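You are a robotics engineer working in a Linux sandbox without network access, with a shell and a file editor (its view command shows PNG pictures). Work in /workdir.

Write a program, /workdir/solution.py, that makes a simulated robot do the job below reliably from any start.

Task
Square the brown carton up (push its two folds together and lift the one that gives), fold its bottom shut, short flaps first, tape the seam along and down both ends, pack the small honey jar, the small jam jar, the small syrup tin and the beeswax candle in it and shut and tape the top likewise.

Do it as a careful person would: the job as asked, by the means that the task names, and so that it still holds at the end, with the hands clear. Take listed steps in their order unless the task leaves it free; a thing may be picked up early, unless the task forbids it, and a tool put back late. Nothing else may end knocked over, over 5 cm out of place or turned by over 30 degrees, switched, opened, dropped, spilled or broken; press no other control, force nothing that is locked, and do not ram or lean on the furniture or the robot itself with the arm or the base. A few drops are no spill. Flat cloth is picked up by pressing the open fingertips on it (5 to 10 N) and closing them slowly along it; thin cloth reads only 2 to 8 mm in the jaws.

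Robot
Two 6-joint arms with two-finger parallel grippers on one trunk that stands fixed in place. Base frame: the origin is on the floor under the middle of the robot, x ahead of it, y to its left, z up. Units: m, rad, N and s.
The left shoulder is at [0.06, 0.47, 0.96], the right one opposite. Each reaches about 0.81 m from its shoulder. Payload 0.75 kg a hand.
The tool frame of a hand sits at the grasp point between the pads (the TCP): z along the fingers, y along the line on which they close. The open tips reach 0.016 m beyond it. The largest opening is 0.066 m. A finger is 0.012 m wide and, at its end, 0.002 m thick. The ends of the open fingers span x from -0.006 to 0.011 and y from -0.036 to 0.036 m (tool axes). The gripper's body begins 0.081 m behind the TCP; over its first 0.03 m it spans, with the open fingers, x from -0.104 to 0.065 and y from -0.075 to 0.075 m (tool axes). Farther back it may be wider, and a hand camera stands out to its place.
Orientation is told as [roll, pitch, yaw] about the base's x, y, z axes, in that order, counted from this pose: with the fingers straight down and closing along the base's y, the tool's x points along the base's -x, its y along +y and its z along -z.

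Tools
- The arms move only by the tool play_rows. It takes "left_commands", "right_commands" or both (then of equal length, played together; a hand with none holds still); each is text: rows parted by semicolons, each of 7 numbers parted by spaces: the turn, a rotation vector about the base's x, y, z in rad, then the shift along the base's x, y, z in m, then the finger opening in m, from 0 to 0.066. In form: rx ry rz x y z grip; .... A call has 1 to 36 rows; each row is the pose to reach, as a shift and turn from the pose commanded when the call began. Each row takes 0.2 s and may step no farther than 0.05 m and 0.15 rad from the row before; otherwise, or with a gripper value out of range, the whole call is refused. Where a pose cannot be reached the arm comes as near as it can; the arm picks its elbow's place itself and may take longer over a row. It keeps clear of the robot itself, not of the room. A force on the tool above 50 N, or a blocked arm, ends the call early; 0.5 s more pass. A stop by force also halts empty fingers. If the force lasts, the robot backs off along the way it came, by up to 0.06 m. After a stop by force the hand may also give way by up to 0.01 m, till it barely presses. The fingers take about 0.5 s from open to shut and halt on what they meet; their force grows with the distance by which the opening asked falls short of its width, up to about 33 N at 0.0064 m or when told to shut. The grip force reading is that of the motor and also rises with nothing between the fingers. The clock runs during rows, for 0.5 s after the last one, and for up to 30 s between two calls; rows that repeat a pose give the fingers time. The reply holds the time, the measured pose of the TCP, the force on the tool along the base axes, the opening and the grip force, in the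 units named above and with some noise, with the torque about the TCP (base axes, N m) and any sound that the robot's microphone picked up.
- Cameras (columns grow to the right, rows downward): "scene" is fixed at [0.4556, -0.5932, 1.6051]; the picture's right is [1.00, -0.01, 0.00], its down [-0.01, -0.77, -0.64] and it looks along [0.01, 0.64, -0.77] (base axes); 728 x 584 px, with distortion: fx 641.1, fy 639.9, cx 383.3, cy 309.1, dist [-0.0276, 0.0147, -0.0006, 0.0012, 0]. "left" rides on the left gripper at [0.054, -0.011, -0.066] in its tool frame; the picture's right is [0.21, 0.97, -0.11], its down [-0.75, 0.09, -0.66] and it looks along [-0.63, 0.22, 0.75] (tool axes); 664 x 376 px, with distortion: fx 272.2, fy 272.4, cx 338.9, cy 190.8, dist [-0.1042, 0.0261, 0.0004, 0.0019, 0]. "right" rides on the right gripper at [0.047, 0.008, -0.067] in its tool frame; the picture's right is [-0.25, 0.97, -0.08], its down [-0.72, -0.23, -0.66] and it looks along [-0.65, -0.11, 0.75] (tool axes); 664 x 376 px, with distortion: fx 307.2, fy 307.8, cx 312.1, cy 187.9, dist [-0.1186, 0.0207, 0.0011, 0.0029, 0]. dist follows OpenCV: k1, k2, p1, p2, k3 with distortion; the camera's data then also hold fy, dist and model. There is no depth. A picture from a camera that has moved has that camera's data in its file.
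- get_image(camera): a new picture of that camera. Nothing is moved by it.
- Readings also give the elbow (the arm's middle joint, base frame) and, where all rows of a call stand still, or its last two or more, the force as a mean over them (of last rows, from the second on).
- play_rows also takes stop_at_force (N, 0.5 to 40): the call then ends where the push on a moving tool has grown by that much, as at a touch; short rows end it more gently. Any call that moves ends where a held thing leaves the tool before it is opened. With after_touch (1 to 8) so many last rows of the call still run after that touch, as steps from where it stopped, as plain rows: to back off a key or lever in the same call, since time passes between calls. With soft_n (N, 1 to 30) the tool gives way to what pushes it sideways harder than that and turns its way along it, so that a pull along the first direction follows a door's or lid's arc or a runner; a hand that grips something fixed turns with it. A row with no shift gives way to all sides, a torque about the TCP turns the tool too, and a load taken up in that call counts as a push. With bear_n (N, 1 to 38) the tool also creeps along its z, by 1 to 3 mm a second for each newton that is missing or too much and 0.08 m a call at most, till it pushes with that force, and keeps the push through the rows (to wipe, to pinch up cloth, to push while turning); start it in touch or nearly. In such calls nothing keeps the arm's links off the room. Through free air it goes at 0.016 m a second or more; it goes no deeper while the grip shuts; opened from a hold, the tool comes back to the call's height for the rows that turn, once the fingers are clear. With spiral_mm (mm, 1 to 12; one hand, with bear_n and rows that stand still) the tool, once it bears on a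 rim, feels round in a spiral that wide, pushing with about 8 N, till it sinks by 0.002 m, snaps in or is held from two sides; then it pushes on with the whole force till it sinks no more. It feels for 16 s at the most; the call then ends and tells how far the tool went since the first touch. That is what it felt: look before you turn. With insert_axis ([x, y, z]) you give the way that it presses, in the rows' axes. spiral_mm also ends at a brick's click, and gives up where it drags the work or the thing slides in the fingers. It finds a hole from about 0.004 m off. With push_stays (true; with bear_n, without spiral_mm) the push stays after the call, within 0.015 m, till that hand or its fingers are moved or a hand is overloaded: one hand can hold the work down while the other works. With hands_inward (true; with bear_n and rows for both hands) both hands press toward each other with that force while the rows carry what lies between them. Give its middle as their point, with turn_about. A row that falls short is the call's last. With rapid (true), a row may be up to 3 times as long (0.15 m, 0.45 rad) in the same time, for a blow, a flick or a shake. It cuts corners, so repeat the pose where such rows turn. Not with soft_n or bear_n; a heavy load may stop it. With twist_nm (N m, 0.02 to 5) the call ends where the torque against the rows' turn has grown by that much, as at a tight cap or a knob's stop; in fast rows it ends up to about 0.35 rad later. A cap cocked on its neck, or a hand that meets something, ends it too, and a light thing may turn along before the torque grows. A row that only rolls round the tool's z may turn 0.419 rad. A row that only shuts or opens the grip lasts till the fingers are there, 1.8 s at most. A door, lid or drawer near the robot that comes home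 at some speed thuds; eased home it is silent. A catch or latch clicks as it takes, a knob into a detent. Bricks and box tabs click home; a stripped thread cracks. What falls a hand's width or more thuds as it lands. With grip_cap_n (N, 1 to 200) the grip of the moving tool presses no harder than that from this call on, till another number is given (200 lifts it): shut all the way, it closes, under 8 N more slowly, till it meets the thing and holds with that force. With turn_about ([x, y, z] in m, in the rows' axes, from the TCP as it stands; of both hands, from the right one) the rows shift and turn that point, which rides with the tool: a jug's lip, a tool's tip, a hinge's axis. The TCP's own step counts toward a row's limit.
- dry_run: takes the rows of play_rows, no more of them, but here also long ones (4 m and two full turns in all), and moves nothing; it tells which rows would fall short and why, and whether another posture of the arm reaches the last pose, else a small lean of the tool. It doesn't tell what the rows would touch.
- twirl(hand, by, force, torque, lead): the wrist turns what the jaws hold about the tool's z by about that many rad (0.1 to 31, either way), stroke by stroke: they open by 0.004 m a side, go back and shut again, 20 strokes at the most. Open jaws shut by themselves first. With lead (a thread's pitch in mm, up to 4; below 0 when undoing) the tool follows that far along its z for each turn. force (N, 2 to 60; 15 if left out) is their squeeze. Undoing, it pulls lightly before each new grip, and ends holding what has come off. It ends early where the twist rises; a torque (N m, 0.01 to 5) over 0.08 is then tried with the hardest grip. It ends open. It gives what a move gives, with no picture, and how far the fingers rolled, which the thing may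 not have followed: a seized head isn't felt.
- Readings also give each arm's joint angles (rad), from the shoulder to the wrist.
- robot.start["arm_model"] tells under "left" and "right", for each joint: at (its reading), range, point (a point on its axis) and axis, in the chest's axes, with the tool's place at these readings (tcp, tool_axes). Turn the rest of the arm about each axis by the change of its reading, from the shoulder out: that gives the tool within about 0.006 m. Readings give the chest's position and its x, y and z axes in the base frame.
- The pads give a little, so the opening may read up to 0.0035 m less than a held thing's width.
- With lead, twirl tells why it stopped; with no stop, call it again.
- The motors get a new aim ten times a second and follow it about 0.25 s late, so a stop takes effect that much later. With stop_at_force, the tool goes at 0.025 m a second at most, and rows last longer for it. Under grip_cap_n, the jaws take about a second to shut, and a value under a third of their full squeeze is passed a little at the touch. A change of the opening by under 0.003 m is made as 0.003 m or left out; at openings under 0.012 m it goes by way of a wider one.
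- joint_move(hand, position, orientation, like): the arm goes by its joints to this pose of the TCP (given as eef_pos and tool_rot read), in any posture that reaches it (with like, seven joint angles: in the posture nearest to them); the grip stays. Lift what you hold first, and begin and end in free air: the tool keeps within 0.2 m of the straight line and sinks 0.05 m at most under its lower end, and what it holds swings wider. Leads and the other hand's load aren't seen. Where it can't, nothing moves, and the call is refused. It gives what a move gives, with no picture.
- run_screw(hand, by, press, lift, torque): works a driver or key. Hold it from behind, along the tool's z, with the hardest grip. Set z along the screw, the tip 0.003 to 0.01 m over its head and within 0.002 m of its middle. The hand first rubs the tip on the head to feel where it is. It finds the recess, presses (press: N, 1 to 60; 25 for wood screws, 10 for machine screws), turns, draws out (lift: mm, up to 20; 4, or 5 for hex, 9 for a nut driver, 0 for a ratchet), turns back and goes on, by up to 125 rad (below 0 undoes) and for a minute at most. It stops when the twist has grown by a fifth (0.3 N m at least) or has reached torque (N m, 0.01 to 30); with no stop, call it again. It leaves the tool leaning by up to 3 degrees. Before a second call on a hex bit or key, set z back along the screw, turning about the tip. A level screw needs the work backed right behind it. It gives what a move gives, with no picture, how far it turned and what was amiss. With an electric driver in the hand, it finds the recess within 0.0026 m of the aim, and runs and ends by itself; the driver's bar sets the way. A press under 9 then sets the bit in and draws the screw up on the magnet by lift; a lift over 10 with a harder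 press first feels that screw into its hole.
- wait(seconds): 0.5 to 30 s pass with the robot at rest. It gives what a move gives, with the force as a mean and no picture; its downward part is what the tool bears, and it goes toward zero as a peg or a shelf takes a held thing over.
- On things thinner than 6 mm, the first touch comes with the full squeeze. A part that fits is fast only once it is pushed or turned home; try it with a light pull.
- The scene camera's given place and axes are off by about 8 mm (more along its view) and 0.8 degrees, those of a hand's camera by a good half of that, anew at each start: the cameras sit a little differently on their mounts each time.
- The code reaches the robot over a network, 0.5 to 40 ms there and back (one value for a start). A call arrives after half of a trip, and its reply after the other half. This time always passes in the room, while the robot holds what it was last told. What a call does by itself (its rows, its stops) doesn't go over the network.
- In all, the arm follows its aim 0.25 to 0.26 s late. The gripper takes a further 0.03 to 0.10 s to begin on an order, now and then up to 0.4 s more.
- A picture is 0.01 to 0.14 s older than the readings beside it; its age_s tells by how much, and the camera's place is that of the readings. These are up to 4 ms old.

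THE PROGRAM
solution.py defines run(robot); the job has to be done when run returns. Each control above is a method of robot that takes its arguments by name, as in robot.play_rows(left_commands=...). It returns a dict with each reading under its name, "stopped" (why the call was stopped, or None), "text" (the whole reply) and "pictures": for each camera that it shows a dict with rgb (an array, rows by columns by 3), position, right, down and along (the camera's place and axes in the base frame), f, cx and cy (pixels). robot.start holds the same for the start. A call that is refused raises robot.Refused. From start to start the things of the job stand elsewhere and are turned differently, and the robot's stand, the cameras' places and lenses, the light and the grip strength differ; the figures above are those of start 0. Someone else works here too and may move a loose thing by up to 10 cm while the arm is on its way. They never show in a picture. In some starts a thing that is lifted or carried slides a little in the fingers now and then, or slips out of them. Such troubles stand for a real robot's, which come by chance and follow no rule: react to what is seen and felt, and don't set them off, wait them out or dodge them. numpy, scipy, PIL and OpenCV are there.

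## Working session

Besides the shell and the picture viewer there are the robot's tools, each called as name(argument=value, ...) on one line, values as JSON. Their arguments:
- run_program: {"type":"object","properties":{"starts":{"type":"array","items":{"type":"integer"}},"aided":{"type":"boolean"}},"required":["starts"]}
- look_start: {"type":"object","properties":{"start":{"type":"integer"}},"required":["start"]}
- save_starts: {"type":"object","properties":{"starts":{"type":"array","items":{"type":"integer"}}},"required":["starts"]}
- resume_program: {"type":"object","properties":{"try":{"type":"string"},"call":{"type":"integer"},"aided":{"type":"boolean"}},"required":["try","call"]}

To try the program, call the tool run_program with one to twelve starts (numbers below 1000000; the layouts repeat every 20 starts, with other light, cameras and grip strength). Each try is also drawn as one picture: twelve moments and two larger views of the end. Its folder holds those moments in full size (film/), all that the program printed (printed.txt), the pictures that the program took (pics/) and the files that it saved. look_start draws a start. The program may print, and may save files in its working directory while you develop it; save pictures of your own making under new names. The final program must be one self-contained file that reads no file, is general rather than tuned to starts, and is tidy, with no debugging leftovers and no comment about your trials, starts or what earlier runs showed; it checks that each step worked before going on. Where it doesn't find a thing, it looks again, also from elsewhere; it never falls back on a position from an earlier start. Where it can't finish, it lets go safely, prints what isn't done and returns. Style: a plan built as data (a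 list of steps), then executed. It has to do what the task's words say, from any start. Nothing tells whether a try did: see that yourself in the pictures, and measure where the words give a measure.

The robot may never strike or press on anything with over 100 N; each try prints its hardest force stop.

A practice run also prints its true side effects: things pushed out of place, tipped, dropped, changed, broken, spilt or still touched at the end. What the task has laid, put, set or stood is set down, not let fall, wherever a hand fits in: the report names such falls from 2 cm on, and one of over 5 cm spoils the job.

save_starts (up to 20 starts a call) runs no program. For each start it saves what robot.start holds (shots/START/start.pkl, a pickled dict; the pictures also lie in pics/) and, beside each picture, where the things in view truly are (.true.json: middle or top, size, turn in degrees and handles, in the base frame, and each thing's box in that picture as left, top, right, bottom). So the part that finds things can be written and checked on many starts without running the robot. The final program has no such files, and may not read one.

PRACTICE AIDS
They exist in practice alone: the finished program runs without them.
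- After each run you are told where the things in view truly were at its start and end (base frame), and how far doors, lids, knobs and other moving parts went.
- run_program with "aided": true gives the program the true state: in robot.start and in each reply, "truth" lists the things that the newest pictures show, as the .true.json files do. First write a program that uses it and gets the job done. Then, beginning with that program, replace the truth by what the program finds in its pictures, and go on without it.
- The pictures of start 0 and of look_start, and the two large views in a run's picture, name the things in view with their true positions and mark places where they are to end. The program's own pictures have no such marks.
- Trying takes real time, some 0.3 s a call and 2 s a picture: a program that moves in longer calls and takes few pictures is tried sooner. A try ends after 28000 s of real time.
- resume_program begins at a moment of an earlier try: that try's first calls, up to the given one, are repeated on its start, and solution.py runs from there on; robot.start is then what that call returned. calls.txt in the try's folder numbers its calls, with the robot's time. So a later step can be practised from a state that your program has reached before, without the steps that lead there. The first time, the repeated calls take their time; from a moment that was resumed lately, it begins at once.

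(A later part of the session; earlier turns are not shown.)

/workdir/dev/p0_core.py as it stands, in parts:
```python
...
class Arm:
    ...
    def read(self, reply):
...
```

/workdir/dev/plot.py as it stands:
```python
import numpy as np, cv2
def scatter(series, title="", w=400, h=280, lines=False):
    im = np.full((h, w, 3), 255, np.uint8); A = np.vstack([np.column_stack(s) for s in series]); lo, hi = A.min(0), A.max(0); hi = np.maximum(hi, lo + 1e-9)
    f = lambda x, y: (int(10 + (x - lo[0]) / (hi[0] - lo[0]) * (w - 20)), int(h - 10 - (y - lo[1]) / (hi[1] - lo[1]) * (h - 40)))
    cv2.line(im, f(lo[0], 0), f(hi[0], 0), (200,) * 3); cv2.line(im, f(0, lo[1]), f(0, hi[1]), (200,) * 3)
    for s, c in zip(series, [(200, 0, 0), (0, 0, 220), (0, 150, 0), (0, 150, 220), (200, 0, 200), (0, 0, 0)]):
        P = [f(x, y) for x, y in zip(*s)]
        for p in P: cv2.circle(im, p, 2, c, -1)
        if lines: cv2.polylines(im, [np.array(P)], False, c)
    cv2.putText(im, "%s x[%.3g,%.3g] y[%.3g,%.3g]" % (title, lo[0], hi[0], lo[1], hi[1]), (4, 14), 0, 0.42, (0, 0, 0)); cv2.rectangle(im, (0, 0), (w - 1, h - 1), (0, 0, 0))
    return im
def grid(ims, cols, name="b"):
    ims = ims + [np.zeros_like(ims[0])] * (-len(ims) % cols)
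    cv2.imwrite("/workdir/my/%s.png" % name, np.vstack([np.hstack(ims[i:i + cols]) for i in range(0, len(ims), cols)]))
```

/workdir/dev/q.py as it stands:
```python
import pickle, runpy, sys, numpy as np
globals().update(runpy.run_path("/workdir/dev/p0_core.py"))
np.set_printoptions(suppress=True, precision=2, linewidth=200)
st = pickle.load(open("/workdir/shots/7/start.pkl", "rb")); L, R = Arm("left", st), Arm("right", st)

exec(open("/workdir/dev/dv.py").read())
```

run_program(starts=[100,101,102,103,104,105,106,107,108,109], aided=true)

```text
start 100: the program ran to its end; ended at 66 s after 52 calls; force stops 0; side effects: none; picture: runs/052_start100/film.png
truly, at the start (base frame, m): small honey jar middle [0.403, 0.283, 0.775], turned 103.0 degrees; brown carton inside top [0.412, 0.074, 0.829], turned -80.0 degrees; small jam jar middle [0.425, -0.256, 0.772], turned 124.0 degrees; small syrup tin middle [0.517, 0.371, 0.776], turned 4.0 degrees; beeswax candle middle [0.571, -0.24, 0.769], turned -100.0 degrees; brown carton back bottom flap middle [0.392, -0.102, 0.753], turned to 0.0 degrees (shut 90.0, open 0.0); brown carton right bottom flap middle [0.402, -0.136, 0.746], turned to -0.0 degrees (shut 90.0, open 0.0); brown carton back wall middle [0.485, -0.086, 0.753], turned to 178.0 degrees (shut 90.0, open 0.0); brown carton right wall middle [0.491, -0.121, 0.746], turned to 2.0 degrees (shut 90.0, open 0.0); brown carton front bottom flap middle [0.364, 0.065, 0.743], turned to 0.0 degrees (shut 90.0, open 0.0); brown carton left bottom flap middle [0.362, 0.101, 0.75], turned to 0.0 degrees (shut 90.0, open 0.0); brown carton back top flap middle [0.577, -0.071, 0.753], turned to 0.0 degrees (shut 90.0, open 0.0);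 brown carton right top flap middle [0.579, -0.106, 0.746], turned to -0.0 degrees (shut 90.0, open 0.0); brown carton left wall middle [0.451, 0.116, 0.75], turned to 2.0 degrees (shut 90.0, open 0.0); brown carton front top flap middle [0.549, 0.097, 0.743], turned to 0.0 degrees (shut 90.0, open 0.0); brown carton left top flap middle [0.539, 0.131, 0.75], turned to 0.0 degrees (shut 90.0, open 0.0)
truly, at the end (base frame, m): brown carton middle [0.456, 0.081, 0.743], turned -80.0 degrees; small honey jar middle [0.403, 0.283, 0.775], turned 103.0 degrees; brown carton inside top [0.412, 0.074, 0.829], turned -80.0 degrees; small jam jar middle [0.425, -0.256, 0.772], turned 124.0 degrees; small syrup tin middle [0.517, 0.371, 0.776], turned 4.0 degrees; beeswax candle middle [0.571, -0.24, 0.769], turned -100.0 degrees; brown carton right bottom flap middle [0.402, -0.136, 0.746], turned to -0.0 degrees (shut 90.0, open 0.0); brown carton left wall middle [0.451, 0.116, 0.75], turned to 2.0 degrees (shut 90.0, open 0.0); brown carton right wall middle [0.491, -0.121, 0.746], turned to 2.0 degrees (shut 90.0, open 0.0); brown carton left top flap middle [0.539, 0.131, 0.75], turned to 0.0 degrees (shut 90.0, open 0.0); brown carton back bottom flap middle [0.392, -0.102, 0.753], turned to 0.0 degrees (shut 90.0, open 0.0); brown carton back wall middle [0.485, -0.086, 0.753], turned to 178.0 degrees (shut 90.0, open 0.0); brown carton left bottom flap middle [0.362, 0.101, 0.75], turned to 0.0 degrees (shut 90.0, open 0.0); brown carton front top flap middle [0.549, 0.097, 0.743], turned to 0.0 degrees (shut 90.0, open 0.0); brown carton right top flap middle [0.579, -0.106, 0.746], turned to -0.0 degrees (shut 90.0, open 0.0); red tape gun middle [0.644, -0.357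, 0.77], turned 27.0 degrees
truly, parts that move: brown carton back bottom flap turns from 90 (shut) to 0 (open) degrees: 0 at the start, 0 to 0 on the way, 0 at the end; brown carton right bottom flap turns from 90 (shut) to 0 (open) degrees: -0 at the start, -0 to -0 on the way, -0 at the end; brown carton back wall turns from 90 (shut) to 0 (open) degrees: 178 at the start, 178 to 178 on the way, 178 at the end; brown carton right wall turns from 90 (shut) to 0 (open) degrees: 2 at the start, 2 to 2 on the way, 2 at the end; brown carton front bottom flap turns from 90 (shut) to 0 (open) degrees: 0 at the start, 0 to 0 on the way, 0 at the end; brown carton left bottom flap turns from 90 (shut) to 0 (open) degrees: 0 at the start, 0 to 0 on the way, 0 at the end; brown carton back top flap turns from 90 (shut) to 0 (open) degrees: 0 at the start, 0 to 0 on the way, 0 at the end; brown carton right top flap turns from 90 (shut) to 0 (open) degrees: -0 at the start, -0 to -0 on the way, -0 at the end

start 101: the program ran to its end; ended at 65 s after 52 calls; force stops 0; side effects: none; picture: runs/052_start101/film.png
truly, at the start (base frame, m): brown carton middle [0.487, 0.015, 0.733], turned -91.0 degrees; small honey jar middle [0.301, -0.303, 0.765], turned -161.0 degrees; brown carton inside top [0.443, 0.015, 0.819], turned -91.0 degrees; small jam jar middle [0.469, 0.223, 0.762], turned 89.0 degrees; small syrup tin middle [0.363, 0.241, 0.766], turned 18.0 degrees; beeswax candle middle [0.487, -0.315, 0.76], turned 67.0 degrees; brown carton left bottom flap middle [0.398, 0.051, 0.74], turned to 0.0 degrees (shut 90.0, open 0.0); brown carton front bottom flap middle [0.394, 0.016, 0.733], turned to 0.0 degrees (shut 90.0, open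 0.0); brown carton left wall middle [0.488, 0.05, 0.74], turned to 2.0 degrees (shut 90.0, open 0.0); brown carton back bottom flap middle [0.391, -0.154, 0.742], turned to 0.0 degrees (shut 90.0, open 0.0); brown carton back wall middle [0.485, -0.155, 0.742], turned to 178.0 degrees (shut 90.0, open 0.0); brown carton left top flap middle [0.578, 0.049, 0.74], turned to 0.0 degrees (shut 90.0, open 0.0); brown carton front top flap middle [0.581, 0.014, 0.733], turned to 0.0 degrees (shut 90.0, open 0.0); brown carton back top flap middle [0.579, -0.156, 0.742], turned to 0.0 degrees (shut 90.0, open 0.0)
truly, at the end (base frame, m): brown carton middle [0.487, 0.015, 0.733], turned -91.0 degrees; brown carton inside top [0.443, 0.015, 0.819], turned -91.0 degrees; small jam jar middle [0.469, 0.223, 0.762], turned 89.0 degrees; small syrup tin middle [0.363, 0.241, 0.766], turned 18.0 degrees; beeswax candle middle [0.487, -0.315, 0.76], turned 67.0 degrees; brown carton back wall middle [0.485, -0.155, 0.742], turned to 178.0 degrees (shut 90.0, open 0.0); brown carton back bottom flap middle [0.391, -0.154, 0.742], turned to 0.0 degrees (shut 90.0, open 0.0); brown carton back top flap middle [0.579, -0.156, 0.742], turned to 0.0 degrees (shut 90.0, open 0.0); brown carton left wall middle [0.488, 0.05, 0.74], turned to 2.0 degrees (shut 90.0, open 0.0); brown carton left bottom flap middle [0.398, 0.051, 0.74], turned to 0.0 degrees (shut 90.0, open 0.0); brown carton left top flap middle [0.578, 0.049, 0.74], turned to 0.0 degrees (shut 90.0, open 0.0); brown carton front bottom flap middle [0.394, 0.016, 0.733], turned to 0.0 degrees (shut 90.0, open 0.0); red tape gun middle [0.51, -0.492, 0.76], turned -28.0 degrees; brown carton front top flap middle [0.581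, 0.014, 0.733], turned to 0.0 degrees (shut 90.0, open 0.0); carton leaflet middle [0.748, 0.006, 0.864], turned -97.0 degrees
truly, parts that move: brown carton left bottom flap turns from 90 (shut) to 0 (open) degrees: 0 at the start, 0 to 0 on the way, 0 at the end; brown carton front bottom flap turns from 90 (shut) to 0 (open) degrees: 0 at the start, 0 to 0 on the way, 0 at the end; brown carton left wall turns from 90 (shut) to 0 (open) degrees: 2 at the start, 2 to 2 on the way, 2 at the end; brown carton back bottom flap turns from 90 (shut) to 0 (open) degrees: 0 at the start, 0 to 0 on the way, 0 at the end; brown carton back wall turns from 90 (shut) to 0 (open) degrees: 178 at the start, 178 to 178 on the way, 178 at the end; brown carton left top flap turns from 90 (shut) to 0 (open) degrees: 0 at the start, 0 to 0 on the way, 0 at the end; brown carton front top flap turns from 90 (shut) to 0 (open) degrees: 0 at the start, 0 to 0 on the way, 0 at the end; brown carton back top flap turns from 90 (shut) to 0 (open) degrees: 0 at the start, 0 to 0 on the way, 0 at the end

start 102: the program ran to its end; ended at 67 s after 52 calls; force stops 0; side effects: none; picture: runs/052_start102/film.png
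truly, at the start (base frame, m): small honey jar middle [0.534, 0.169, 0.765], turned -66.0 degrees; brown carton inside top [0.365, 0.038, 0.819], turned -103.0 degrees; small jam jar middle [0.449, -0.395, 0.762], turned 15.0 degrees; small syrup tin middle [0.36, 0.229, 0.766], turned 24.0 degrees; beeswax candle middle [0.287, -0.338, 0.759], turned -17.0 degrees; brown carton back wall middle [0.37, -0.137, 0.742], turned to 178.0 degrees (shut 90.0, open 0.0); brown carton right wall middle [0.362, -0.172, 0.735], turned to 2.0 degrees (shut 90.0, open 0.0); brown carton back top flap middle [0.461, -0.159, 0.742], turned to 0.0 degrees (shut 90.0, open 0.0); brown carton right top flap middle [0.449, -0.192, 0.735], turned to -0.0 degrees (shut 90.0, open 0.0); brown carton back bottom flap middle [0.279, -0.116, 0.742], turned to 0.0 degrees (shut 90.0, open 0.0); brown carton right bottom flap middle [0.274, -0.151, 0.735], turned to -0.0 degrees (shut 90.0, open 0.0); brown carton left bottom flap middle [0.329, 0.083, 0.739], turned to 0.0 degrees (shut 90.0, open 0.0); brown carton front bottom flap middle [0.317, 0.05, 0.732], turned to 0.0 degrees (shut 90.0, open 0.0); brown carton left wall middle [0.417, 0.062, 0.739], turned to 2.0 degrees (shut 90.0, open 0.0); brown carton left top flap middle [0.504, 0.042, 0.739], turned to 0.0 degrees (shut 90.0, open 0.0); brown carton front top flap middle [0.5, 0.007, 0.732], turned to 0.0 degrees (shut 90.0, open 0.0)
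truly, at the end (base frame, m): brown carton middle [0.409, 0.028, 0.732], turned -103.0 degrees; small honey jar middle [0.534, 0.169, 0.765], turned -66.0 degrees; brown carton inside top [0.365, 0.038, 0.819], turned -103.0 degrees; small jam jar middle [0.449, -0.395, 0.762], turned 15.0 degrees; small syrup tin middle [0.36, 0.229, 0.766], turned 24.0 degrees; beeswax candle middle [0.287, -0.338, 0.759], turned -17.0 degrees; brown carton right top flap middle [0.449, -0.192, 0.735], turned to -0.0 degrees (shut 90.0, open 0.0); brown carton back top flap middle [0.461, -0.159, 0.742], turned to 0.0 degrees (shut 90.0, open 0.0); brown carton right wall middle [0.362, -0.172, 0.735], turned to 2.0 degrees (shut 90.0, open 0.0); brown carton back wall middle [0.37, -0.137, 0.742], turned to 178.0 degrees (shut 90.0, open 0.0); carton leaflet middle [0.69, -0.249, 0.863], turned -95.0 degrees; brown carton left wall middle [0.417, 0.062, 0.739], turned to 2.0 degrees (shut 90.0, open 0.0); brown carton left bottom flap middle [0.329, 0.083, 0.739], turned to 0.0 degrees (shut 90.0, open 0.0); brown carton right bottom flap middle [0.274, -0.151, 0.735], turned to -0.0 degrees (shut 90.0, open 0.0); brown carton left top flap middle [0.504, 0.042, 0.739], turned to 0.0 degrees (shut 90.0, open 0.0); brown carton back bottom flap middle [0.279, -0.116, 0.742], turned to 0.0 degrees (shut 90.0, open 0.0)
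truly, parts that move: brown carton back wall turns from 90 (shut) to 0 (open) degrees: 178 at the start, 178 to 178 on the way, 178 at the end; brown carton right wall turns from 90 (shut) to 0 (open) degrees: 2 at the start, 2 to 2 on the way, 2 at the end; brown carton back top flap turns from 90 (shut) to 0 (open) degrees: 0 at the start, 0 to 0 on the way, 0 at the end; brown carton right top flap turns from 90 (shut) to 0 (open) degrees: -0 at the start, -0 to -0 on the way, -0 at the end; brown carton back bottom flap turns from 90 (shut) to 0 (open) degrees: 0 at the start, 0 to 0 on the way, 0 at the end; brown carton right bottom flap turns from 90 (shut) to 0 (open) degrees: -0 at the start, -0 to -0 on the way, -0 at the end; brown carton left bottom flap turns from 90 (shut) to 0 (open) degrees: 0 at the start, 0 to 0 on the way, 0 at the end; brown carton front bottom flap turns from 90 (shut) to 0 (open) degrees: 0 at the start, 0 to 0 on the way, 0 at the end

start 103: the program ran to its end; ended at 67 s after 52 calls; force stops 0; side effects: none; picture: runs/052_start103/film.png
truly, at the start (base frame, m): brown carton middle [0.443, 0.155, 0.739], turned -91.0 degrees; small honey jar middle [0.548, -0.183, 0.772], turned 129.0 degrees; brown carton inside top [0.398, 0.155, 0.826], turned -91.0 degrees; small jam jar middle [0.333, 0.387, 0.769], turned -74.0 degrees; small syrup tin middle [0.559, 0.342, 0.773], turned 150.0 degrees; beeswax candle middle [0.485, -0.194, 0.767], turned 71.0 degrees; brown carton back bottom flap middle [0.346, -0.014, 0.749], turned to 0.0 degrees (shut 90.0, open 0.0); brown carton right bottom flap middle [0.35, -0.049, 0.742], turned to -0.0 degrees (shut 90.0, open 0.0); brown carton left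 bottom flap middle [0.354, 0.191, 0.746], turned to 0.0 degrees (shut 90.0, open 0.0); brown carton left wall middle [0.443, 0.19, 0.746], turned to 2.0 degrees (shut 90.0, open 0.0); brown carton front bottom flap middle [0.349, 0.156, 0.739], turned to 0.0 degrees (shut 90.0, open 0.0); brown carton back wall middle [0.44, -0.015, 0.749], turned to 178.0 degrees (shut 90.0, open 0.0); brown carton right wall middle [0.44, -0.051, 0.742], turned to 2.0 degrees (shut 90.0, open 0.0); brown carton left top flap middle [0.533, 0.188, 0.746], turned to 0.0 degrees (shut 90.0, open 0.0); brown carton back top flap middle [0.534, -0.017, 0.749], turned to 0.0 degrees (shut 90.0, open 0.0); brown carton front top flap middle [0.537, 0.153, 0.739], turned to 0.0 degrees (shut 90.0, open 0.0)
truly, at the end (base frame, m): small honey jar middle [0.548, -0.183, 0.772], turned 129.0 degrees; brown carton inside top [0.398, 0.155, 0.826], turned -91.0 degrees; small jam jar middle [0.333, 0.387, 0.769], turned -74.0 degrees; small syrup tin middle [0.559, 0.342, 0.773], turned 150.0 degrees; beeswax candle middle [0.485, -0.194, 0.767], turned 71.0 degrees; brown carton left wall middle [0.443, 0.19, 0.746], turned to 2.0 degrees (shut 90.0, open 0.0); brown carton left top flap middle [0.533, 0.188, 0.746], turned to 0.0 degrees (shut 90.0, open 0.0); brown carton left bottom flap middle [0.354, 0.191, 0.746], turned to 0.0 degrees (shut 90.0, open 0.0); red tape gun middle [0.58, -0.313, 0.767], turned 22.0 degrees; brown carton front top flap middle [0.537, 0.153, 0.739], turned to 0.0 degrees (shut 90.0, open 0.0); brown carton front bottom flap middle [0.349, 0.156, 0.739], turned to 0.0 degrees (shut 90.0, open 0.0); brown carton right wall middle [0.44, -0.051, 0.742],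 turned to 2.0 degrees (shut 90.0, open 0.0); brown carton right top flap middle [0.53, -0.052, 0.742], turned to -0.0 degrees (shut 90.0, open 0.0); brown carton right bottom flap middle [0.35, -0.049, 0.742], turned to -0.0 degrees (shut 90.0, open 0.0); brown carton back wall middle [0.44, -0.015, 0.749], turned to 178.0 degrees (shut 90.0, open 0.0); brown carton back top flap middle [0.534, -0.017, 0.749], turned to 0.0 degrees (shut 90.0, open 0.0)
truly, parts that move: brown carton back bottom flap turns from 90 (shut) to 0 (open) degrees: 0 at the start, 0 to 0 on the way, 0 at the end; brown carton right bottom flap turns from 90 (shut) to 0 (open) degrees: -0 at the start, -0 to -0 on the way, -0 at the end; brown carton left bottom flap turns from 90 (shut) to 0 (open) degrees: 0 at the start, 0 to 0 on the way, 0 at the end; brown carton left wall turns from 90 (shut) to 0 (open) degrees: 2 at the start, 2 to 2 on the way, 2 at the end; brown carton front bottom flap turns from 90 (shut) to 0 (open) degrees: 0 at the start, 0 to 0 on the way, 0 at the end; brown carton back wall turns from 90 (shut) to 0 (open) degrees: 178 at the start, 178 to 178 on the way, 178 at the end; brown carton right wall turns from 90 (shut) to 0 (open) degrees: 2 at the start, 2 to 2 on the way, 2 at the end; brown carton left top flap turns from 90 (shut) to 0 (open) degrees: 0 at the start, 0 to 0 on the way, 0 at the end

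start 104: the program ran to its end; ended at 67 s after 52 calls; force stops 0; side effects: none; picture: runs/052_start104/film.png
truly, at the start (base frame, m): brown carton middle [0.47, 0.139, 0.745], turned -92.0 degrees; small honey jar middle [0.519, -0.234, 0.778], turned -9.0 degrees; brown carton inside top [0.426, 0.141, 0.832], turned -92.0 degrees; small jam jar middle [0.287, 0.295, 0.775], turned -81.0 degrees; small syrup tin middle [0.471, 0.38, 0.779], turned 126.0 degrees; beeswax candle middle [0.35, -0.257, 0.773], turned 48.0 degrees; brown carton back bottom flap middle [0.37, -0.027, 0.755], turned to 0.0 degrees (shut 90.0, open 0.0); brown carton left bottom flap middle [0.382, 0.178, 0.752], turned to 0.0 degrees (shut 90.0, open 0.0); brown carton right bottom flap middle [0.372, -0.062, 0.748], turned to -0.0 degrees (shut 90.0, open 0.0); brown carton left wall middle [0.472, 0.174, 0.752], turned to 2.0 degrees (shut 90.0, open 0.0); brown carton front bottom flap middle [0.376, 0.143, 0.745], turned to 0.0 degrees (shut 90.0, open 0.0); brown carton back wall middle [0.464, -0.031, 0.755], turned to 178.0 degrees (shut 90.0, open 0.0); brown carton right wall middle [0.462, -0.066, 0.748], turned to 2.0 degrees (shut 90.0, open 0.0); brown carton left top flap middle [0.561, 0.171, 0.752], turned to 0.0 degrees (shut 90.0, open 0.0); brown carton front top flap middle [0.564, 0.135, 0.745], turned to 0.0 degrees (shut 90.0, open 0.0); brown carton back top flap middle [0.557, -0.034, 0.755], turned to 0.0 degrees (shut 90.0, open 0.0)
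truly, at the end (base frame, m): brown carton middle [0.47, 0.139, 0.745], turned -92.0 degrees; small honey jar middle [0.519, -0.234, 0.778], turned -9.0 degrees; brown carton inside top [0.426, 0.141, 0.832], turned -92.0 degrees; small jam jar middle [0.287, 0.295, 0.775], turned -81.0 degrees; small syrup tin middle [0.471, 0.38, 0.779], turned 126.0 degrees; beeswax candle middle [0.35, -0.257, 0.773], turned 48.0 degrees; brown carton left wall middle [0.472, 0.174, 0.752], turned to 2.0 degrees (shut 90.0, open 0.0); brown carton left bottom flap middle [0.382, 0.178, 0.752], turned to 0.0 degrees (shut 90.0, open 0.0); brown carton left top flap middle [0.561, 0.171, 0.752], turned to 0.0 degrees (shut 90.0, open 0.0); brown carton front bottom flap middle [0.376, 0.143, 0.745], turned to 0.0 degrees (shut 90.0, open 0.0); red tape gun middle [0.482, -0.413, 0.773], turned 15.0 degrees; brown carton front top flap middle [0.564, 0.135, 0.745], turned to 0.0 degrees (shut 90.0, open 0.0); brown carton right wall middle [0.462, -0.066, 0.748], turned to 2.0 degrees (shut 90.0, open 0.0); brown carton right bottom flap middle [0.372, -0.062, 0.748], turned to -0.0 degrees (shut 90.0, open 0.0); brown carton right top flap middle [0.552, -0.069, 0.748], turned to -0.0 degrees (shut 90.0, open 0.0); brown carton back wall middle [0.464, -0.031, 0.755], turned to 178.0 degrees (shut 90.0, open 0.0)
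truly, parts that move: brown carton back bottom flap turns from 90 (shut) to 0 (open) degrees: 0 at the start, 0 to 0 on the way, 0 at the end; brown carton left bottom flap turns from 90 (shut) to 0 (open) degrees: 0 at the start, 0 to 0 on the way, 0 at the end; brown carton right bottom flap turns from 90 (shut) to 0 (open) degrees: -0 at the start, -0 to -0 on the way, -0 at the end; brown carton left wall turns from 90 (shut) to 0 (open) degrees: 2 at the start, 2 to 2 on the way, 2 at the end; brown carton front bottom flap turns from 90 (shut) to 0 (open) degrees: 0 at the start, 0 to 0 on the way, 0 at the end; brown carton back wall turns from 90 (shut) to 0 (open) degrees: 178 at the start, 178 to 178 on the way, 178 at the end; brown carton right wall turns from 90 (shut) to 0 (open) degrees: 2 at the start, 2 to 2 on the way, 2 at the end; brown carton left top flap turns from 90 (shut) to 0 (open) degrees: 0 at the start, 0 to 0 on the way, 0 at the end

start 105: the program ran to its end; ended at 67 s after 52 calls; force stops 0; side effects: none; picture: runs/052_start105/film.png
truly, at the start (base frame, m): brown carton middle [0.454, -0.031, 0.742], turned -104.0 degrees; small honey jar middle [0.495, -0.432, 0.774], turned 9.0 degrees; brown carton inside top [0.411, -0.02, 0.829], turned -104.0 degrees; small jam jar middle [0.394, 0.175, 0.771], turned 138.0 degrees; small syrup tin middle [0.572, 0.195, 0.776], turned -62.0 degrees; beeswax candle middle [0.269, -0.387, 0.77], turned 114.0 degrees; brown carton back wall middle [0.412, -0.196, 0.752], turned to 178.0 degrees (shut 90.0, open 0.0); brown carton back bottom flap middle [0.321, -0.173, 0.752], turned to 0.0 degrees (shut 90.0, open 0.0); brown carton back top flap middle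 [0.503, -0.219, 0.752], turned to 0.0 degrees (shut 90.0, open 0.0); brown carton left bottom flap middle [0.375, 0.025, 0.749], turned to 0.0 degrees (shut 90.0, open 0.0); brown carton front bottom flap middle [0.363, -0.008, 0.742], turned to 0.0 degrees (shut 90.0, open 0.0); brown carton left wall middle [0.463, 0.003, 0.749], turned to 2.0 degrees (shut 90.0, open 0.0); brown carton front top flap middle [0.545, -0.054, 0.742], turned to 0.0 degrees (shut 90.0, open 0.0); brown carton left top flap middle [0.55, -0.019, 0.749], turned to 0.0 degrees (shut 90.0, open 0.0); carton leaflet middle [0.754, -0.194, 0.873], turned -99.0 degrees; red tape gun middle [0.395, -0.54, 0.769], turned -36.0 degrees
truly, at the end (base frame, m): brown carton middle [0.454, -0.031, 0.742], turned -104.0 degrees; small honey jar middle [0.495, -0.432, 0.774], turned 9.0 degrees; brown carton inside top [0.411, -0.02, 0.829], turned -104.0 degrees; small jam jar middle [0.394, 0.175, 0.771], turned 138.0 degrees; small syrup tin middle [0.572, 0.195, 0.776], turned -62.0 degrees; beeswax candle middle [0.269, -0.387, 0.77], turned 114.0 degrees; brown carton back top flap middle [0.503, -0.219, 0.752], turned to 0.0 degrees (shut 90.0, open 0.0); brown carton back wall middle [0.412, -0.196, 0.752], turned to 178.0 degrees (shut 90.0, open 0.0); brown carton back bottom flap middle [0.321, -0.173, 0.752], turned to 0.0 degrees (shut 90.0, open 0.0); brown carton front top flap middle [0.545, -0.054, 0.742], turned to 0.0 degrees (shut 90.0, open 0.0); brown carton left bottom flap middle [0.375, 0.025, 0.749], turned to 0.0 degrees (shut 90.0, open 0.0); brown carton left wall middle [0.463, 0.003, 0.749], turned to 2.0 degrees (shut 90.0, open 0.0); brown carton left top flap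 middle [0.55, -0.019, 0.749], turned to 0.0 degrees (shut 90.0, open 0.0); carton leaflet middle [0.754, -0.194, 0.873], turned -99.0 degrees; brown carton front bottom flap middle [0.363, -0.008, 0.742], turned to 0.0 degrees (shut 90.0, open 0.0); red tape gun middle [0.395, -0.54, 0.769], turned -36.0 degrees
truly, parts that move: brown carton back wall turns from 90 (shut) to 0 (open) degrees: 178 at the start, 178 to 178 on the way, 178 at the end; brown carton back bottom flap turns from 90 (shut) to 0 (open) degrees: 0 at the start, 0 to 0 on the way, 0 at the end; brown carton back top flap turns from 90 (shut) to 0 (open) degrees: 0 at the start, 0 to 0 on the way, 0 at the end; brown carton left bottom flap turns from 90 (shut) to 0 (open) degrees: 0 at the start, 0 to 0 on the way, 0 at the end; brown carton front bottom flap turns from 90 (shut) to 0 (open) degrees: 0 at the start, 0 to 0 on the way, 0 at the end; brown carton left wall turns from 90 (shut) to 0 (open) degrees: 2 at the start, 2 to 2 on the way, 2 at the end; brown carton front top flap turns from 90 (shut) to 0 (open) degrees: 0 at the start, 0 to 0 on the way, 0 at the end; brown carton left top flap turns from 90 (shut) to 0 (open) degrees: 0 at the start, 0 to 0 on the way, 0 at the end

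start 106: the program ran to its end; ended at 66 s after 52 calls; force stops 0; side effects: none; picture: runs/052_start106/film.png
truly, at the start (base frame, m): brown carton middle [0.445, 0.125, 0.74], turned -86.0 degrees; small honey jar middle [0.679, -0.189, 0.773], turned 143.0 degrees; brown carton inside top [0.4, 0.122, 0.827], turned -86.0 degrees; small jam jar middle [0.532, -0.221, 0.77], turned 24.0 degrees; small syrup tin middle [0.412, 0.323, 0.774], turned 88.0 degrees; beeswax candle middle [0.334, 0.426, 0.768], turned -19.0 degrees; brown carton back bottom flap middle [0.363, -0.051, 0.75], turned to 0.0 degrees (shut 90.0, open 0.0); brown carton right bottom flap middle [0.369, -0.086, 0.743], turned to -0.0 degrees (shut 90.0, open 0.0); brown carton back wall middle [0.457, -0.045, 0.75], turned to 178.0 degrees (shut 90.0, open 0.0); brown carton right wall middle [0.459, -0.08, 0.743], turned to 2.0 degrees (shut 90.0, open 0.0); brown carton front bottom flap middle [0.351, 0.118, 0.74], turned to 0.0 degrees (shut 90.0, open 0.0); brown carton left wall middle [0.442, 0.16, 0.747], turned to 2.0 degrees (shut 90.0, open 0.0); brown carton back top flap middle [0.55, -0.038, 0.75], turned to 0.0 degrees (shut 90.0, open 0.0); brown carton left top flap middle [0.532, 0.166, 0.747], turned to 0.0 degrees (shut 90.0, open 0.0); brown carton left bottom flap middle [0.352, 0.153, 0.747], turned to 0.0 degrees (shut 90.0, open 0.0); brown carton front top flap middle [0.538, 0.131, 0.74], turned to 0.0 degrees (shut 90.0, open 0.0)
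truly, at the end (base frame, m): brown carton middle [0.445, 0.125, 0.74], turned -86.0 degrees; small honey jar middle [0.679, -0.189, 0.773], turned 143.0 degrees; brown carton inside top [0.4, 0.122, 0.827], turned -86.0 degrees; small jam jar middle [0.532, -0.221, 0.77], turned 24.0 degrees; small syrup tin middle [0.412, 0.323, 0.774], turned 88.0 degrees; beeswax candle middle [0.334, 0.426, 0.768], turned -19.0 degrees; brown carton left wall middle [0.442, 0.16, 0.747], turned to 2.0 degrees (shut 90.0, open 0.0); brown carton left top flap middle [0.532, 0.166, 0.747], turned to 0.0 degrees (shut 90.0, open 0.0); brown carton left bottom flap middle [0.352, 0.153, 0.747], turned to 0.0 degrees (shut 90.0, open 0.0); brown carton front top flap middle [0.538, 0.131, 0.74], turned to 0.0 degrees (shut 90.0, open 0.0); brown carton front bottom flap middle [0.351, 0.118, 0.74], turned to 0.0 degrees (shut 90.0, open 0.0); red tape gun middle [0.587, -0.348, 0.768], turned -24.0 degrees; brown carton right wall middle [0.459, -0.08, 0.743], turned to 2.0 degrees (shut 90.0, open 0.0); brown carton right bottom flap middle [0.369, -0.086, 0.743], turned to -0.0 degrees (shut 90.0, open 0.0); brown carton back wall middle [0.457, -0.045, 0.75], turned to 178.0 degrees (shut 90.0, open 0.0); brown carton right top flap middle [0.549, -0.073, 0.743], turned to -0.0 degrees (shut 90.0, open 0.0)
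truly, parts that move: brown carton back bottom flap turns from 90 (shut) to 0 (open) degrees: 0 at the start, 0 to 0 on the way, 0 at the end; brown carton right bottom flap turns from 90 (shut) to 0 (open) degrees: -0 at the start, -0 to -0 on the way, -0 at the end; brown carton back wall turns from 90 (shut) to 0 (open) degrees: 178 at the start, 178 to 178 on the way, 178 at the end; brown carton right wall turns from 90 (shut) to 0 (open) degrees: 2 at the start, 2 to 2 on the way, 2 at the end; brown carton front bottom flap turns from 90 (shut) to 0 (open) degrees: 0 at the start, 0 to 0 on the way, 0 at the end; brown carton left wall turns from 90 (shut) to 0 (open) degrees: 2 at the start, 2 to 2 on the way, 2 at the end; brown carton back top flap turns from 90 (shut) to 0 (open) degrees: 0 at the start, 0 to 0 on the way, 0 at the end; brown carton left top flap turns from 90 (shut) to 0 (open) degrees: 0 at the start, 0 to 0 on the way, 0 at the end

start 107: the program ran to its end; ended at 66 s after 52 calls; force stops 0; side effects: none; picture: runs/052_start107/film.png
truly, at the start (base frame, m): small honey jar middle [0.351, 0.247, 0.775], turned -174.0 degrees; brown carton inside top [0.392, 0.017, 0.829], turned -102.0 degrees; small jam jar middle [0.483, 0.26, 0.772], turned 170.0 degrees; small syrup tin middle [0.303, -0.389, 0.776], turned 125.0 degrees; beeswax candle middle [0.565, -0.293, 0.77], turned 32.0 degrees; brown carton back bottom flap middle [0.308, -0.139, 0.752], turned to 0.0 degrees (shut 90.0, open 0.0); brown carton back wall middle [0.4, -0.158, 0.752], turned to 178.0 degrees (shut 90.0, open 0.0); brown carton right bottom flap middle [0.305, -0.174, 0.746], turned to -0.0 degrees (shut 90.0, open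 0.0); brown carton right wall middle [0.393, -0.193, 0.746], turned to 2.0 degrees (shut 90.0, open 0.0); brown carton back top flap middle [0.492, -0.178, 0.752], turned to 0.0 degrees (shut 90.0, open 0.0); brown carton front bottom flap middle [0.343, 0.027, 0.743], turned to 0.0 degrees (shut 90.0, open 0.0); brown carton right top flap middle [0.481, -0.211, 0.746], turned to -0.0 degrees (shut 90.0, open 0.0); brown carton left bottom flap middle [0.354, 0.061, 0.75], turned to 0.0 degrees (shut 90.0, open 0.0); brown carton left wall middle [0.442, 0.042, 0.75], turned to 2.0 degrees (shut 90.0, open 0.0); brown carton front top flap middle [0.527, -0.011, 0.743], turned to 0.0 degrees (shut 90.0, open 0.0); brown carton left top flap middle [0.53, 0.024, 0.75], turned to 0.0 degrees (shut 90.0, open 0.0)
truly, at the end (base frame, m): brown carton middle [0.435, 0.008, 0.743], turned -102.0 degrees; small honey jar middle [0.351, 0.247, 0.775], turned -174.0 degrees; brown carton inside top [0.392, 0.017, 0.829], turned -102.0 degrees; small jam jar middle [0.483, 0.26, 0.772], turned 170.0 degrees; small syrup tin middle [0.303, -0.389, 0.776], turned 125.0 degrees; beeswax candle middle [0.565, -0.293, 0.77], turned 32.0 degrees; brown carton right top flap middle [0.481, -0.211, 0.746], turned to -0.0 degrees (shut 90.0, open 0.0); brown carton back top flap middle [0.492, -0.178, 0.752], turned to 0.0 degrees (shut 90.0, open 0.0); brown carton right wall middle [0.393, -0.193, 0.746], turned to 2.0 degrees (shut 90.0, open 0.0); brown carton back wall middle [0.4, -0.158, 0.752], turned to 178.0 degrees (shut 90.0, open 0.0); brown carton right bottom flap middle [0.305, -0.174, 0.746], turned to -0.0 degrees (shut 90.0, open 0.0); brown carton back bottom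 flap middle [0.308, -0.139, 0.752], turned to 0.0 degrees (shut 90.0, open 0.0); brown carton left wall middle [0.442, 0.042, 0.75], turned to 2.0 degrees (shut 90.0, open 0.0); brown carton left bottom flap middle [0.354, 0.061, 0.75], turned to 0.0 degrees (shut 90.0, open 0.0); brown carton left top flap middle [0.53, 0.024, 0.75], turned to 0.0 degrees (shut 90.0, open 0.0); red tape gun middle [0.522, -0.478, 0.77], turned -63.0 degrees
truly, parts that move: brown carton back bottom flap turns from 90 (shut) to 0 (open) degrees: 0 at the start, 0 to 0 on the way, 0 at the end; brown carton back wall turns from 90 (shut) to 0 (open) degrees: 178 at the start, 178 to 178 on the way, 178 at the end; brown carton right bottom flap turns from 90 (shut) to 0 (open) degrees: -0 at the start, -0 to -0 on the way, -0 at the end; brown carton right wall turns from 90 (shut) to 0 (open) degrees: 2 at the start, 2 to 2 on the way, 2 at the end; brown carton back top flap turns from 90 (shut) to 0 (open) degrees: 0 at the start, 0 to 0 on the way, 0 at the end; brown carton front bottom flap turns from 90 (shut) to 0 (open) degrees: 0 at the start, 0 to 0 on the way, 0 at the end; brown carton right top flap turns from 90 (shut) to 0 (open) degrees: -0 at the start, -0 to -0 on the way, -0 at the end; brown carton left bottom flap turns from 90 (shut) to 0 (open) degrees: 0 at the start, 0 to 0 on the way, 0 at the end

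start 108: the program ran to its end; ended at 66 s after 52 calls; force stops 0; side effects: none; picture: runs/052_start108/film.png
truly, at the start (base frame, m): brown carton middle [0.453, 0.036, 0.733], turned -101.0 degrees; small honey jar middle [0.371, -0.323, 0.765], turned -25.0 degrees; brown carton inside top [0.41, 0.044, 0.82], turned -101.0 degrees; small jam jar middle [0.614, 0.294, 0.762], turned -13.0 degrees; small syrup tin middle [0.603, 0.22, 0.767], turned 33.0 degrees; beeswax candle middle [0.602, -0.31, 0.76], turned -23.0 degrees; brown carton back bottom flap middle [0.329, -0.114, 0.743], turned to 0.0 degrees (shut 90.0, open 0.0); brown carton back wall middle [0.422, -0.131, 0.743], turned to 178.0 degrees (shut 90.0, open 0.0); brown carton back top flap middle [0.514, -0.149, 0.743], turned to 0.0 degrees (shut 90.0, open 0.0); brown carton front bottom flap middle [0.361, 0.053, 0.733], turned to 0.0 degrees (shut 90.0, open 0.0); brown carton left bottom flap middle [0.372, 0.087, 0.74], turned to 0.0 degrees (shut 90.0, open 0.0); brown carton left wall middle [0.46, 0.07, 0.74], turned to 2.0 degrees (shut 90.0, open 0.0); brown carton front top flap middle [0.546, 0.018, 0.733], turned to 0.0 degrees (shut 90.0, open 0.0); brown carton left top flap middle [0.548, 0.053, 0.74], turned to 0.0 degrees (shut 90.0, open 0.0); red tape gun middle [0.451, -0.45, 0.76], turned 31.0 degrees
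truly, at the end (base frame, m): brown carton middle [0.453, 0.036, 0.733], turned -101.0 degrees; small honey jar middle [0.371, -0.323, 0.765], turned -25.0 degrees; brown carton inside top [0.41, 0.044, 0.82], turned -101.0 degrees; small jam jar middle [0.614, 0.294, 0.762], turned -13.0 degrees; small syrup tin middle [0.603, 0.22, 0.767], turned 33.0 degrees; beeswax candle middle [0.602, -0.31, 0.76], turned -23.0 degrees; brown carton back top flap middle [0.514, -0.149, 0.743], turned to 0.0 degrees (shut 90.0, open 0.0); brown carton back wall middle [0.422, -0.131, 0.743], turned to 178.0 degrees (shut 90.0, open 0.0); red tape gun middle [0.451, -0.45, 0.76], turned 31.0 degrees; brown carton left wall middle [0.46, 0.07, 0.74], turned to 2.0 degrees (shut 90.0, open 0.0); brown carton left bottom flap middle [0.372, 0.087, 0.74], turned to 0.0 degrees (shut 90.0, open 0.0); brown carton back bottom flap middle [0.329, -0.114, 0.743], turned to 0.0 degrees (shut 90.0, open 0.0); brown carton left top flap middle [0.548, 0.053, 0.74], turned to 0.0 degrees (shut 90.0, open 0.0); brown carton front bottom flap middle [0.361, 0.053, 0.733], turned to 0.0 degrees (shut 90.0, open 0.0); brown carton front top flap middle [0.546, 0.018, 0.733], turned to 0.0 degrees (shut 90.0, open 0.0); carton leaflet middle [0.779, -0.021, 0.864], turned -104.0 degrees
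truly, parts that move: brown carton back bottom flap turns from 90 (shut) to 0 (open) degrees: 0 at the start, 0 to 0 on the way, 0 at the end; brown carton back wall turns from 90 (shut) to 0 (open) degrees: 178 at the start, 178 to 178 on the way, 178 at the end; brown carton back top flap turns from 90 (shut) to 0 (open) degrees: 0 at the start, 0 to 0 on the way, 0 at the end; brown carton front bottom flap turns from 90 (shut) to 0 (open) degrees: 0 at the start, 0 to 0 on the way, 0 at the end; brown carton left bottom flap turns from 90 (shut) to 0 (open) degrees: 0 at the start, 0 to 0 on the way, 0 at the end; brown carton left wall turns from 90 (shut) to 0 (open) degrees: 2 at the start, 2 to 2 on the way, 2 at the end; brown carton front top flap turns from 90 (shut) to 0 (open) degrees: 0 at the start, 0 to 0 on the way, 0 at the end; brown carton left top flap turns from 90 (shut) to 0 (open) degrees: 0 at the start, 0 to 0 on the way, 0 at the end

start 109: the program ran to its end; ended at 66 s after 52 calls; force stops 0; side effects: none; picture: runs/052_start109/film.png
truly, at the start (base frame, m): brown carton middle [0.429, 0.01, 0.743], turned -112.0 degrees; small honey jar middle [0.387, 0.233, 0.775], turned -74.0 degrees; brown carton inside top [0.387, 0.027, 0.829], turned -112.0 degrees; small jam jar middle [0.466, 0.24, 0.772], turned -72.0 degrees; small syrup tin middle [0.367, -0.34, 0.776], turned -41.0 degrees; beeswax candle middle [0.488, -0.382, 0.771], turned 66.0 degrees; brown carton left bottom flap middle [0.359, 0.077, 0.749], turned to 0.0 degrees (shut 90.0, open 0.0); brown carton front bottom flap middle [0.342, 0.046, 0.743], turned to 0.0 degrees (shut 90.0, open 0.0); brown carton left wall middle [0.442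, 0.042, 0.749], turned to 2.0 degrees (shut 90.0, open 0.0); brown carton back wall middle [0.364, -0.147, 0.752], turned to 178.0 degrees (shut 90.0, open 0.0); brown carton back bottom flap middle [0.277, -0.111, 0.752], turned to 0.0 degrees (shut 90.0, open 0.0); brown carton right wall middle [0.35, -0.18, 0.746], turned to 2.0 degrees (shut 90.0, open 0.0); brown carton back top flap middle [0.451, -0.183, 0.752], turned to 0.0 degrees (shut 90.0, open 0.0); brown carton left top flap middle [0.525, 0.008, 0.749], turned to 0.0 degrees (shut 90.0, open 0.0); brown carton front top flap middle [0.515, -0.026, 0.743], turned to 0.0 degrees (shut 90.0, open 0.0); carton leaflet middle [0.723, -0.074, 0.873], turned -105.0 degrees
truly, at the end (base frame, m): brown carton middle [0.429, 0.01, 0.743], turned -112.0 degrees; small honey jar middle [0.387, 0.233, 0.775], turned -74.0 degrees; brown carton inside top [0.387, 0.027, 0.829], turned -112.0 degrees; small jam jar middle [0.466, 0.24, 0.772], turned -72.0 degrees; small syrup tin middle [0.367, -0.34, 0.776], turned -41.0 degrees; beeswax candle middle [0.488, -0.382, 0.771], turned 66.0 degrees; brown carton back top flap middle [0.451, -0.183, 0.752], turned to 0.0 degrees (shut 90.0, open 0.0); brown carton right top flap middle [0.434, -0.214, 0.746], turned to -0.0 degrees (shut 90.0, open 0.0); brown carton back wall middle [0.364, -0.147, 0.752], turned to 178.0 degrees (shut 90.0, open 0.0); brown carton right wall middle [0.35, -0.18, 0.746], turned to 2.0 degrees (shut 90.0, open 0.0); brown carton left bottom flap middle [0.359, 0.077, 0.749], turned to 0.0 degrees (shut 90.0, open 0.0); brown carton left wall middle [0.442, 0.042, 0.749], turned to 2.0 degrees (shut 90.0, open 0.0); brown carton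 back bottom flap middle [0.277, -0.111, 0.752], turned to 0.0 degrees (shut 90.0, open 0.0); brown carton front bottom flap middle [0.342, 0.046, 0.743], turned to 0.0 degrees (shut 90.0, open 0.0); brown carton front top flap middle [0.515, -0.026, 0.743], turned to 0.0 degrees (shut 90.0, open 0.0); brown carton left top flap middle [0.525, 0.008, 0.749], turned to 0.0 degrees (shut 90.0, open 0.0)
truly, parts that move: brown carton left bottom flap turns from 90 (shut) to 0 (open) degrees: 0 at the start, 0 to 0 on the way, 0 at the end; brown carton front bottom flap turns from 90 (shut) to 0 (open) degrees: 0 at the start, 0 to 0 on the way, 0 at the end; brown carton left wall turns from 90 (shut) to 0 (open) degrees: 2 at the start, 2 to 2 on the way, 2 at the end; brown carton back wall turns from 90 (shut) to 0 (open) degrees: 178 at the start, 178 to 178 on the way, 178 at the end; brown carton back bottom flap turns from 90 (shut) to 0 (open) degrees: 0 at the start, 0 to 0 on the way, 0 at the end; brown carton right wall turns from 90 (shut) to 0 (open) degrees: 2 at the start, 2 to 2 on the way, 2 at the end; brown carton back top flap turns from 90 (shut) to 0 (open) degrees: 0 at the start, 0 to 0 on the way, 0 at the end; brown carton left top flap turns from 90 (shut) to 0 (open) degrees: 0 at the start, 0 to 0 on the way, 0 at the end
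```

```bash
cd /workdir/dev
python3 - <<'E'
exec(open('q.py').read())
from plot import grid
ims=[]
for s in (103,108):
    log=pickle.load(open(f'/workdir/runs/052_start{s}/log.pkl','rb'))
    ims+=[cv2.resize(e['pic']['rgb'][...,::-1],(290,164),interpolation=cv2.INTER_AREA) for e in log if e['cam']==('right' if s==103 else 'left')]
print(log[1]['keys'], log[1]['pic']['right'], log[1]['truth'][0])
grid(ims,5)
E
```

```text
['stopped', 'text', 'taken', 'truth', 'pictures'] [ 0.32 -0.86  0.4 ] {'name': 'brown carton', 'centre': [0.453, 0.036, 0.733], 'size': [0.24, 0.101, 0.004], 'yaw': -101.0, 'tilt': 0, 'foot_top_z': [0.731, 0.735]}
```

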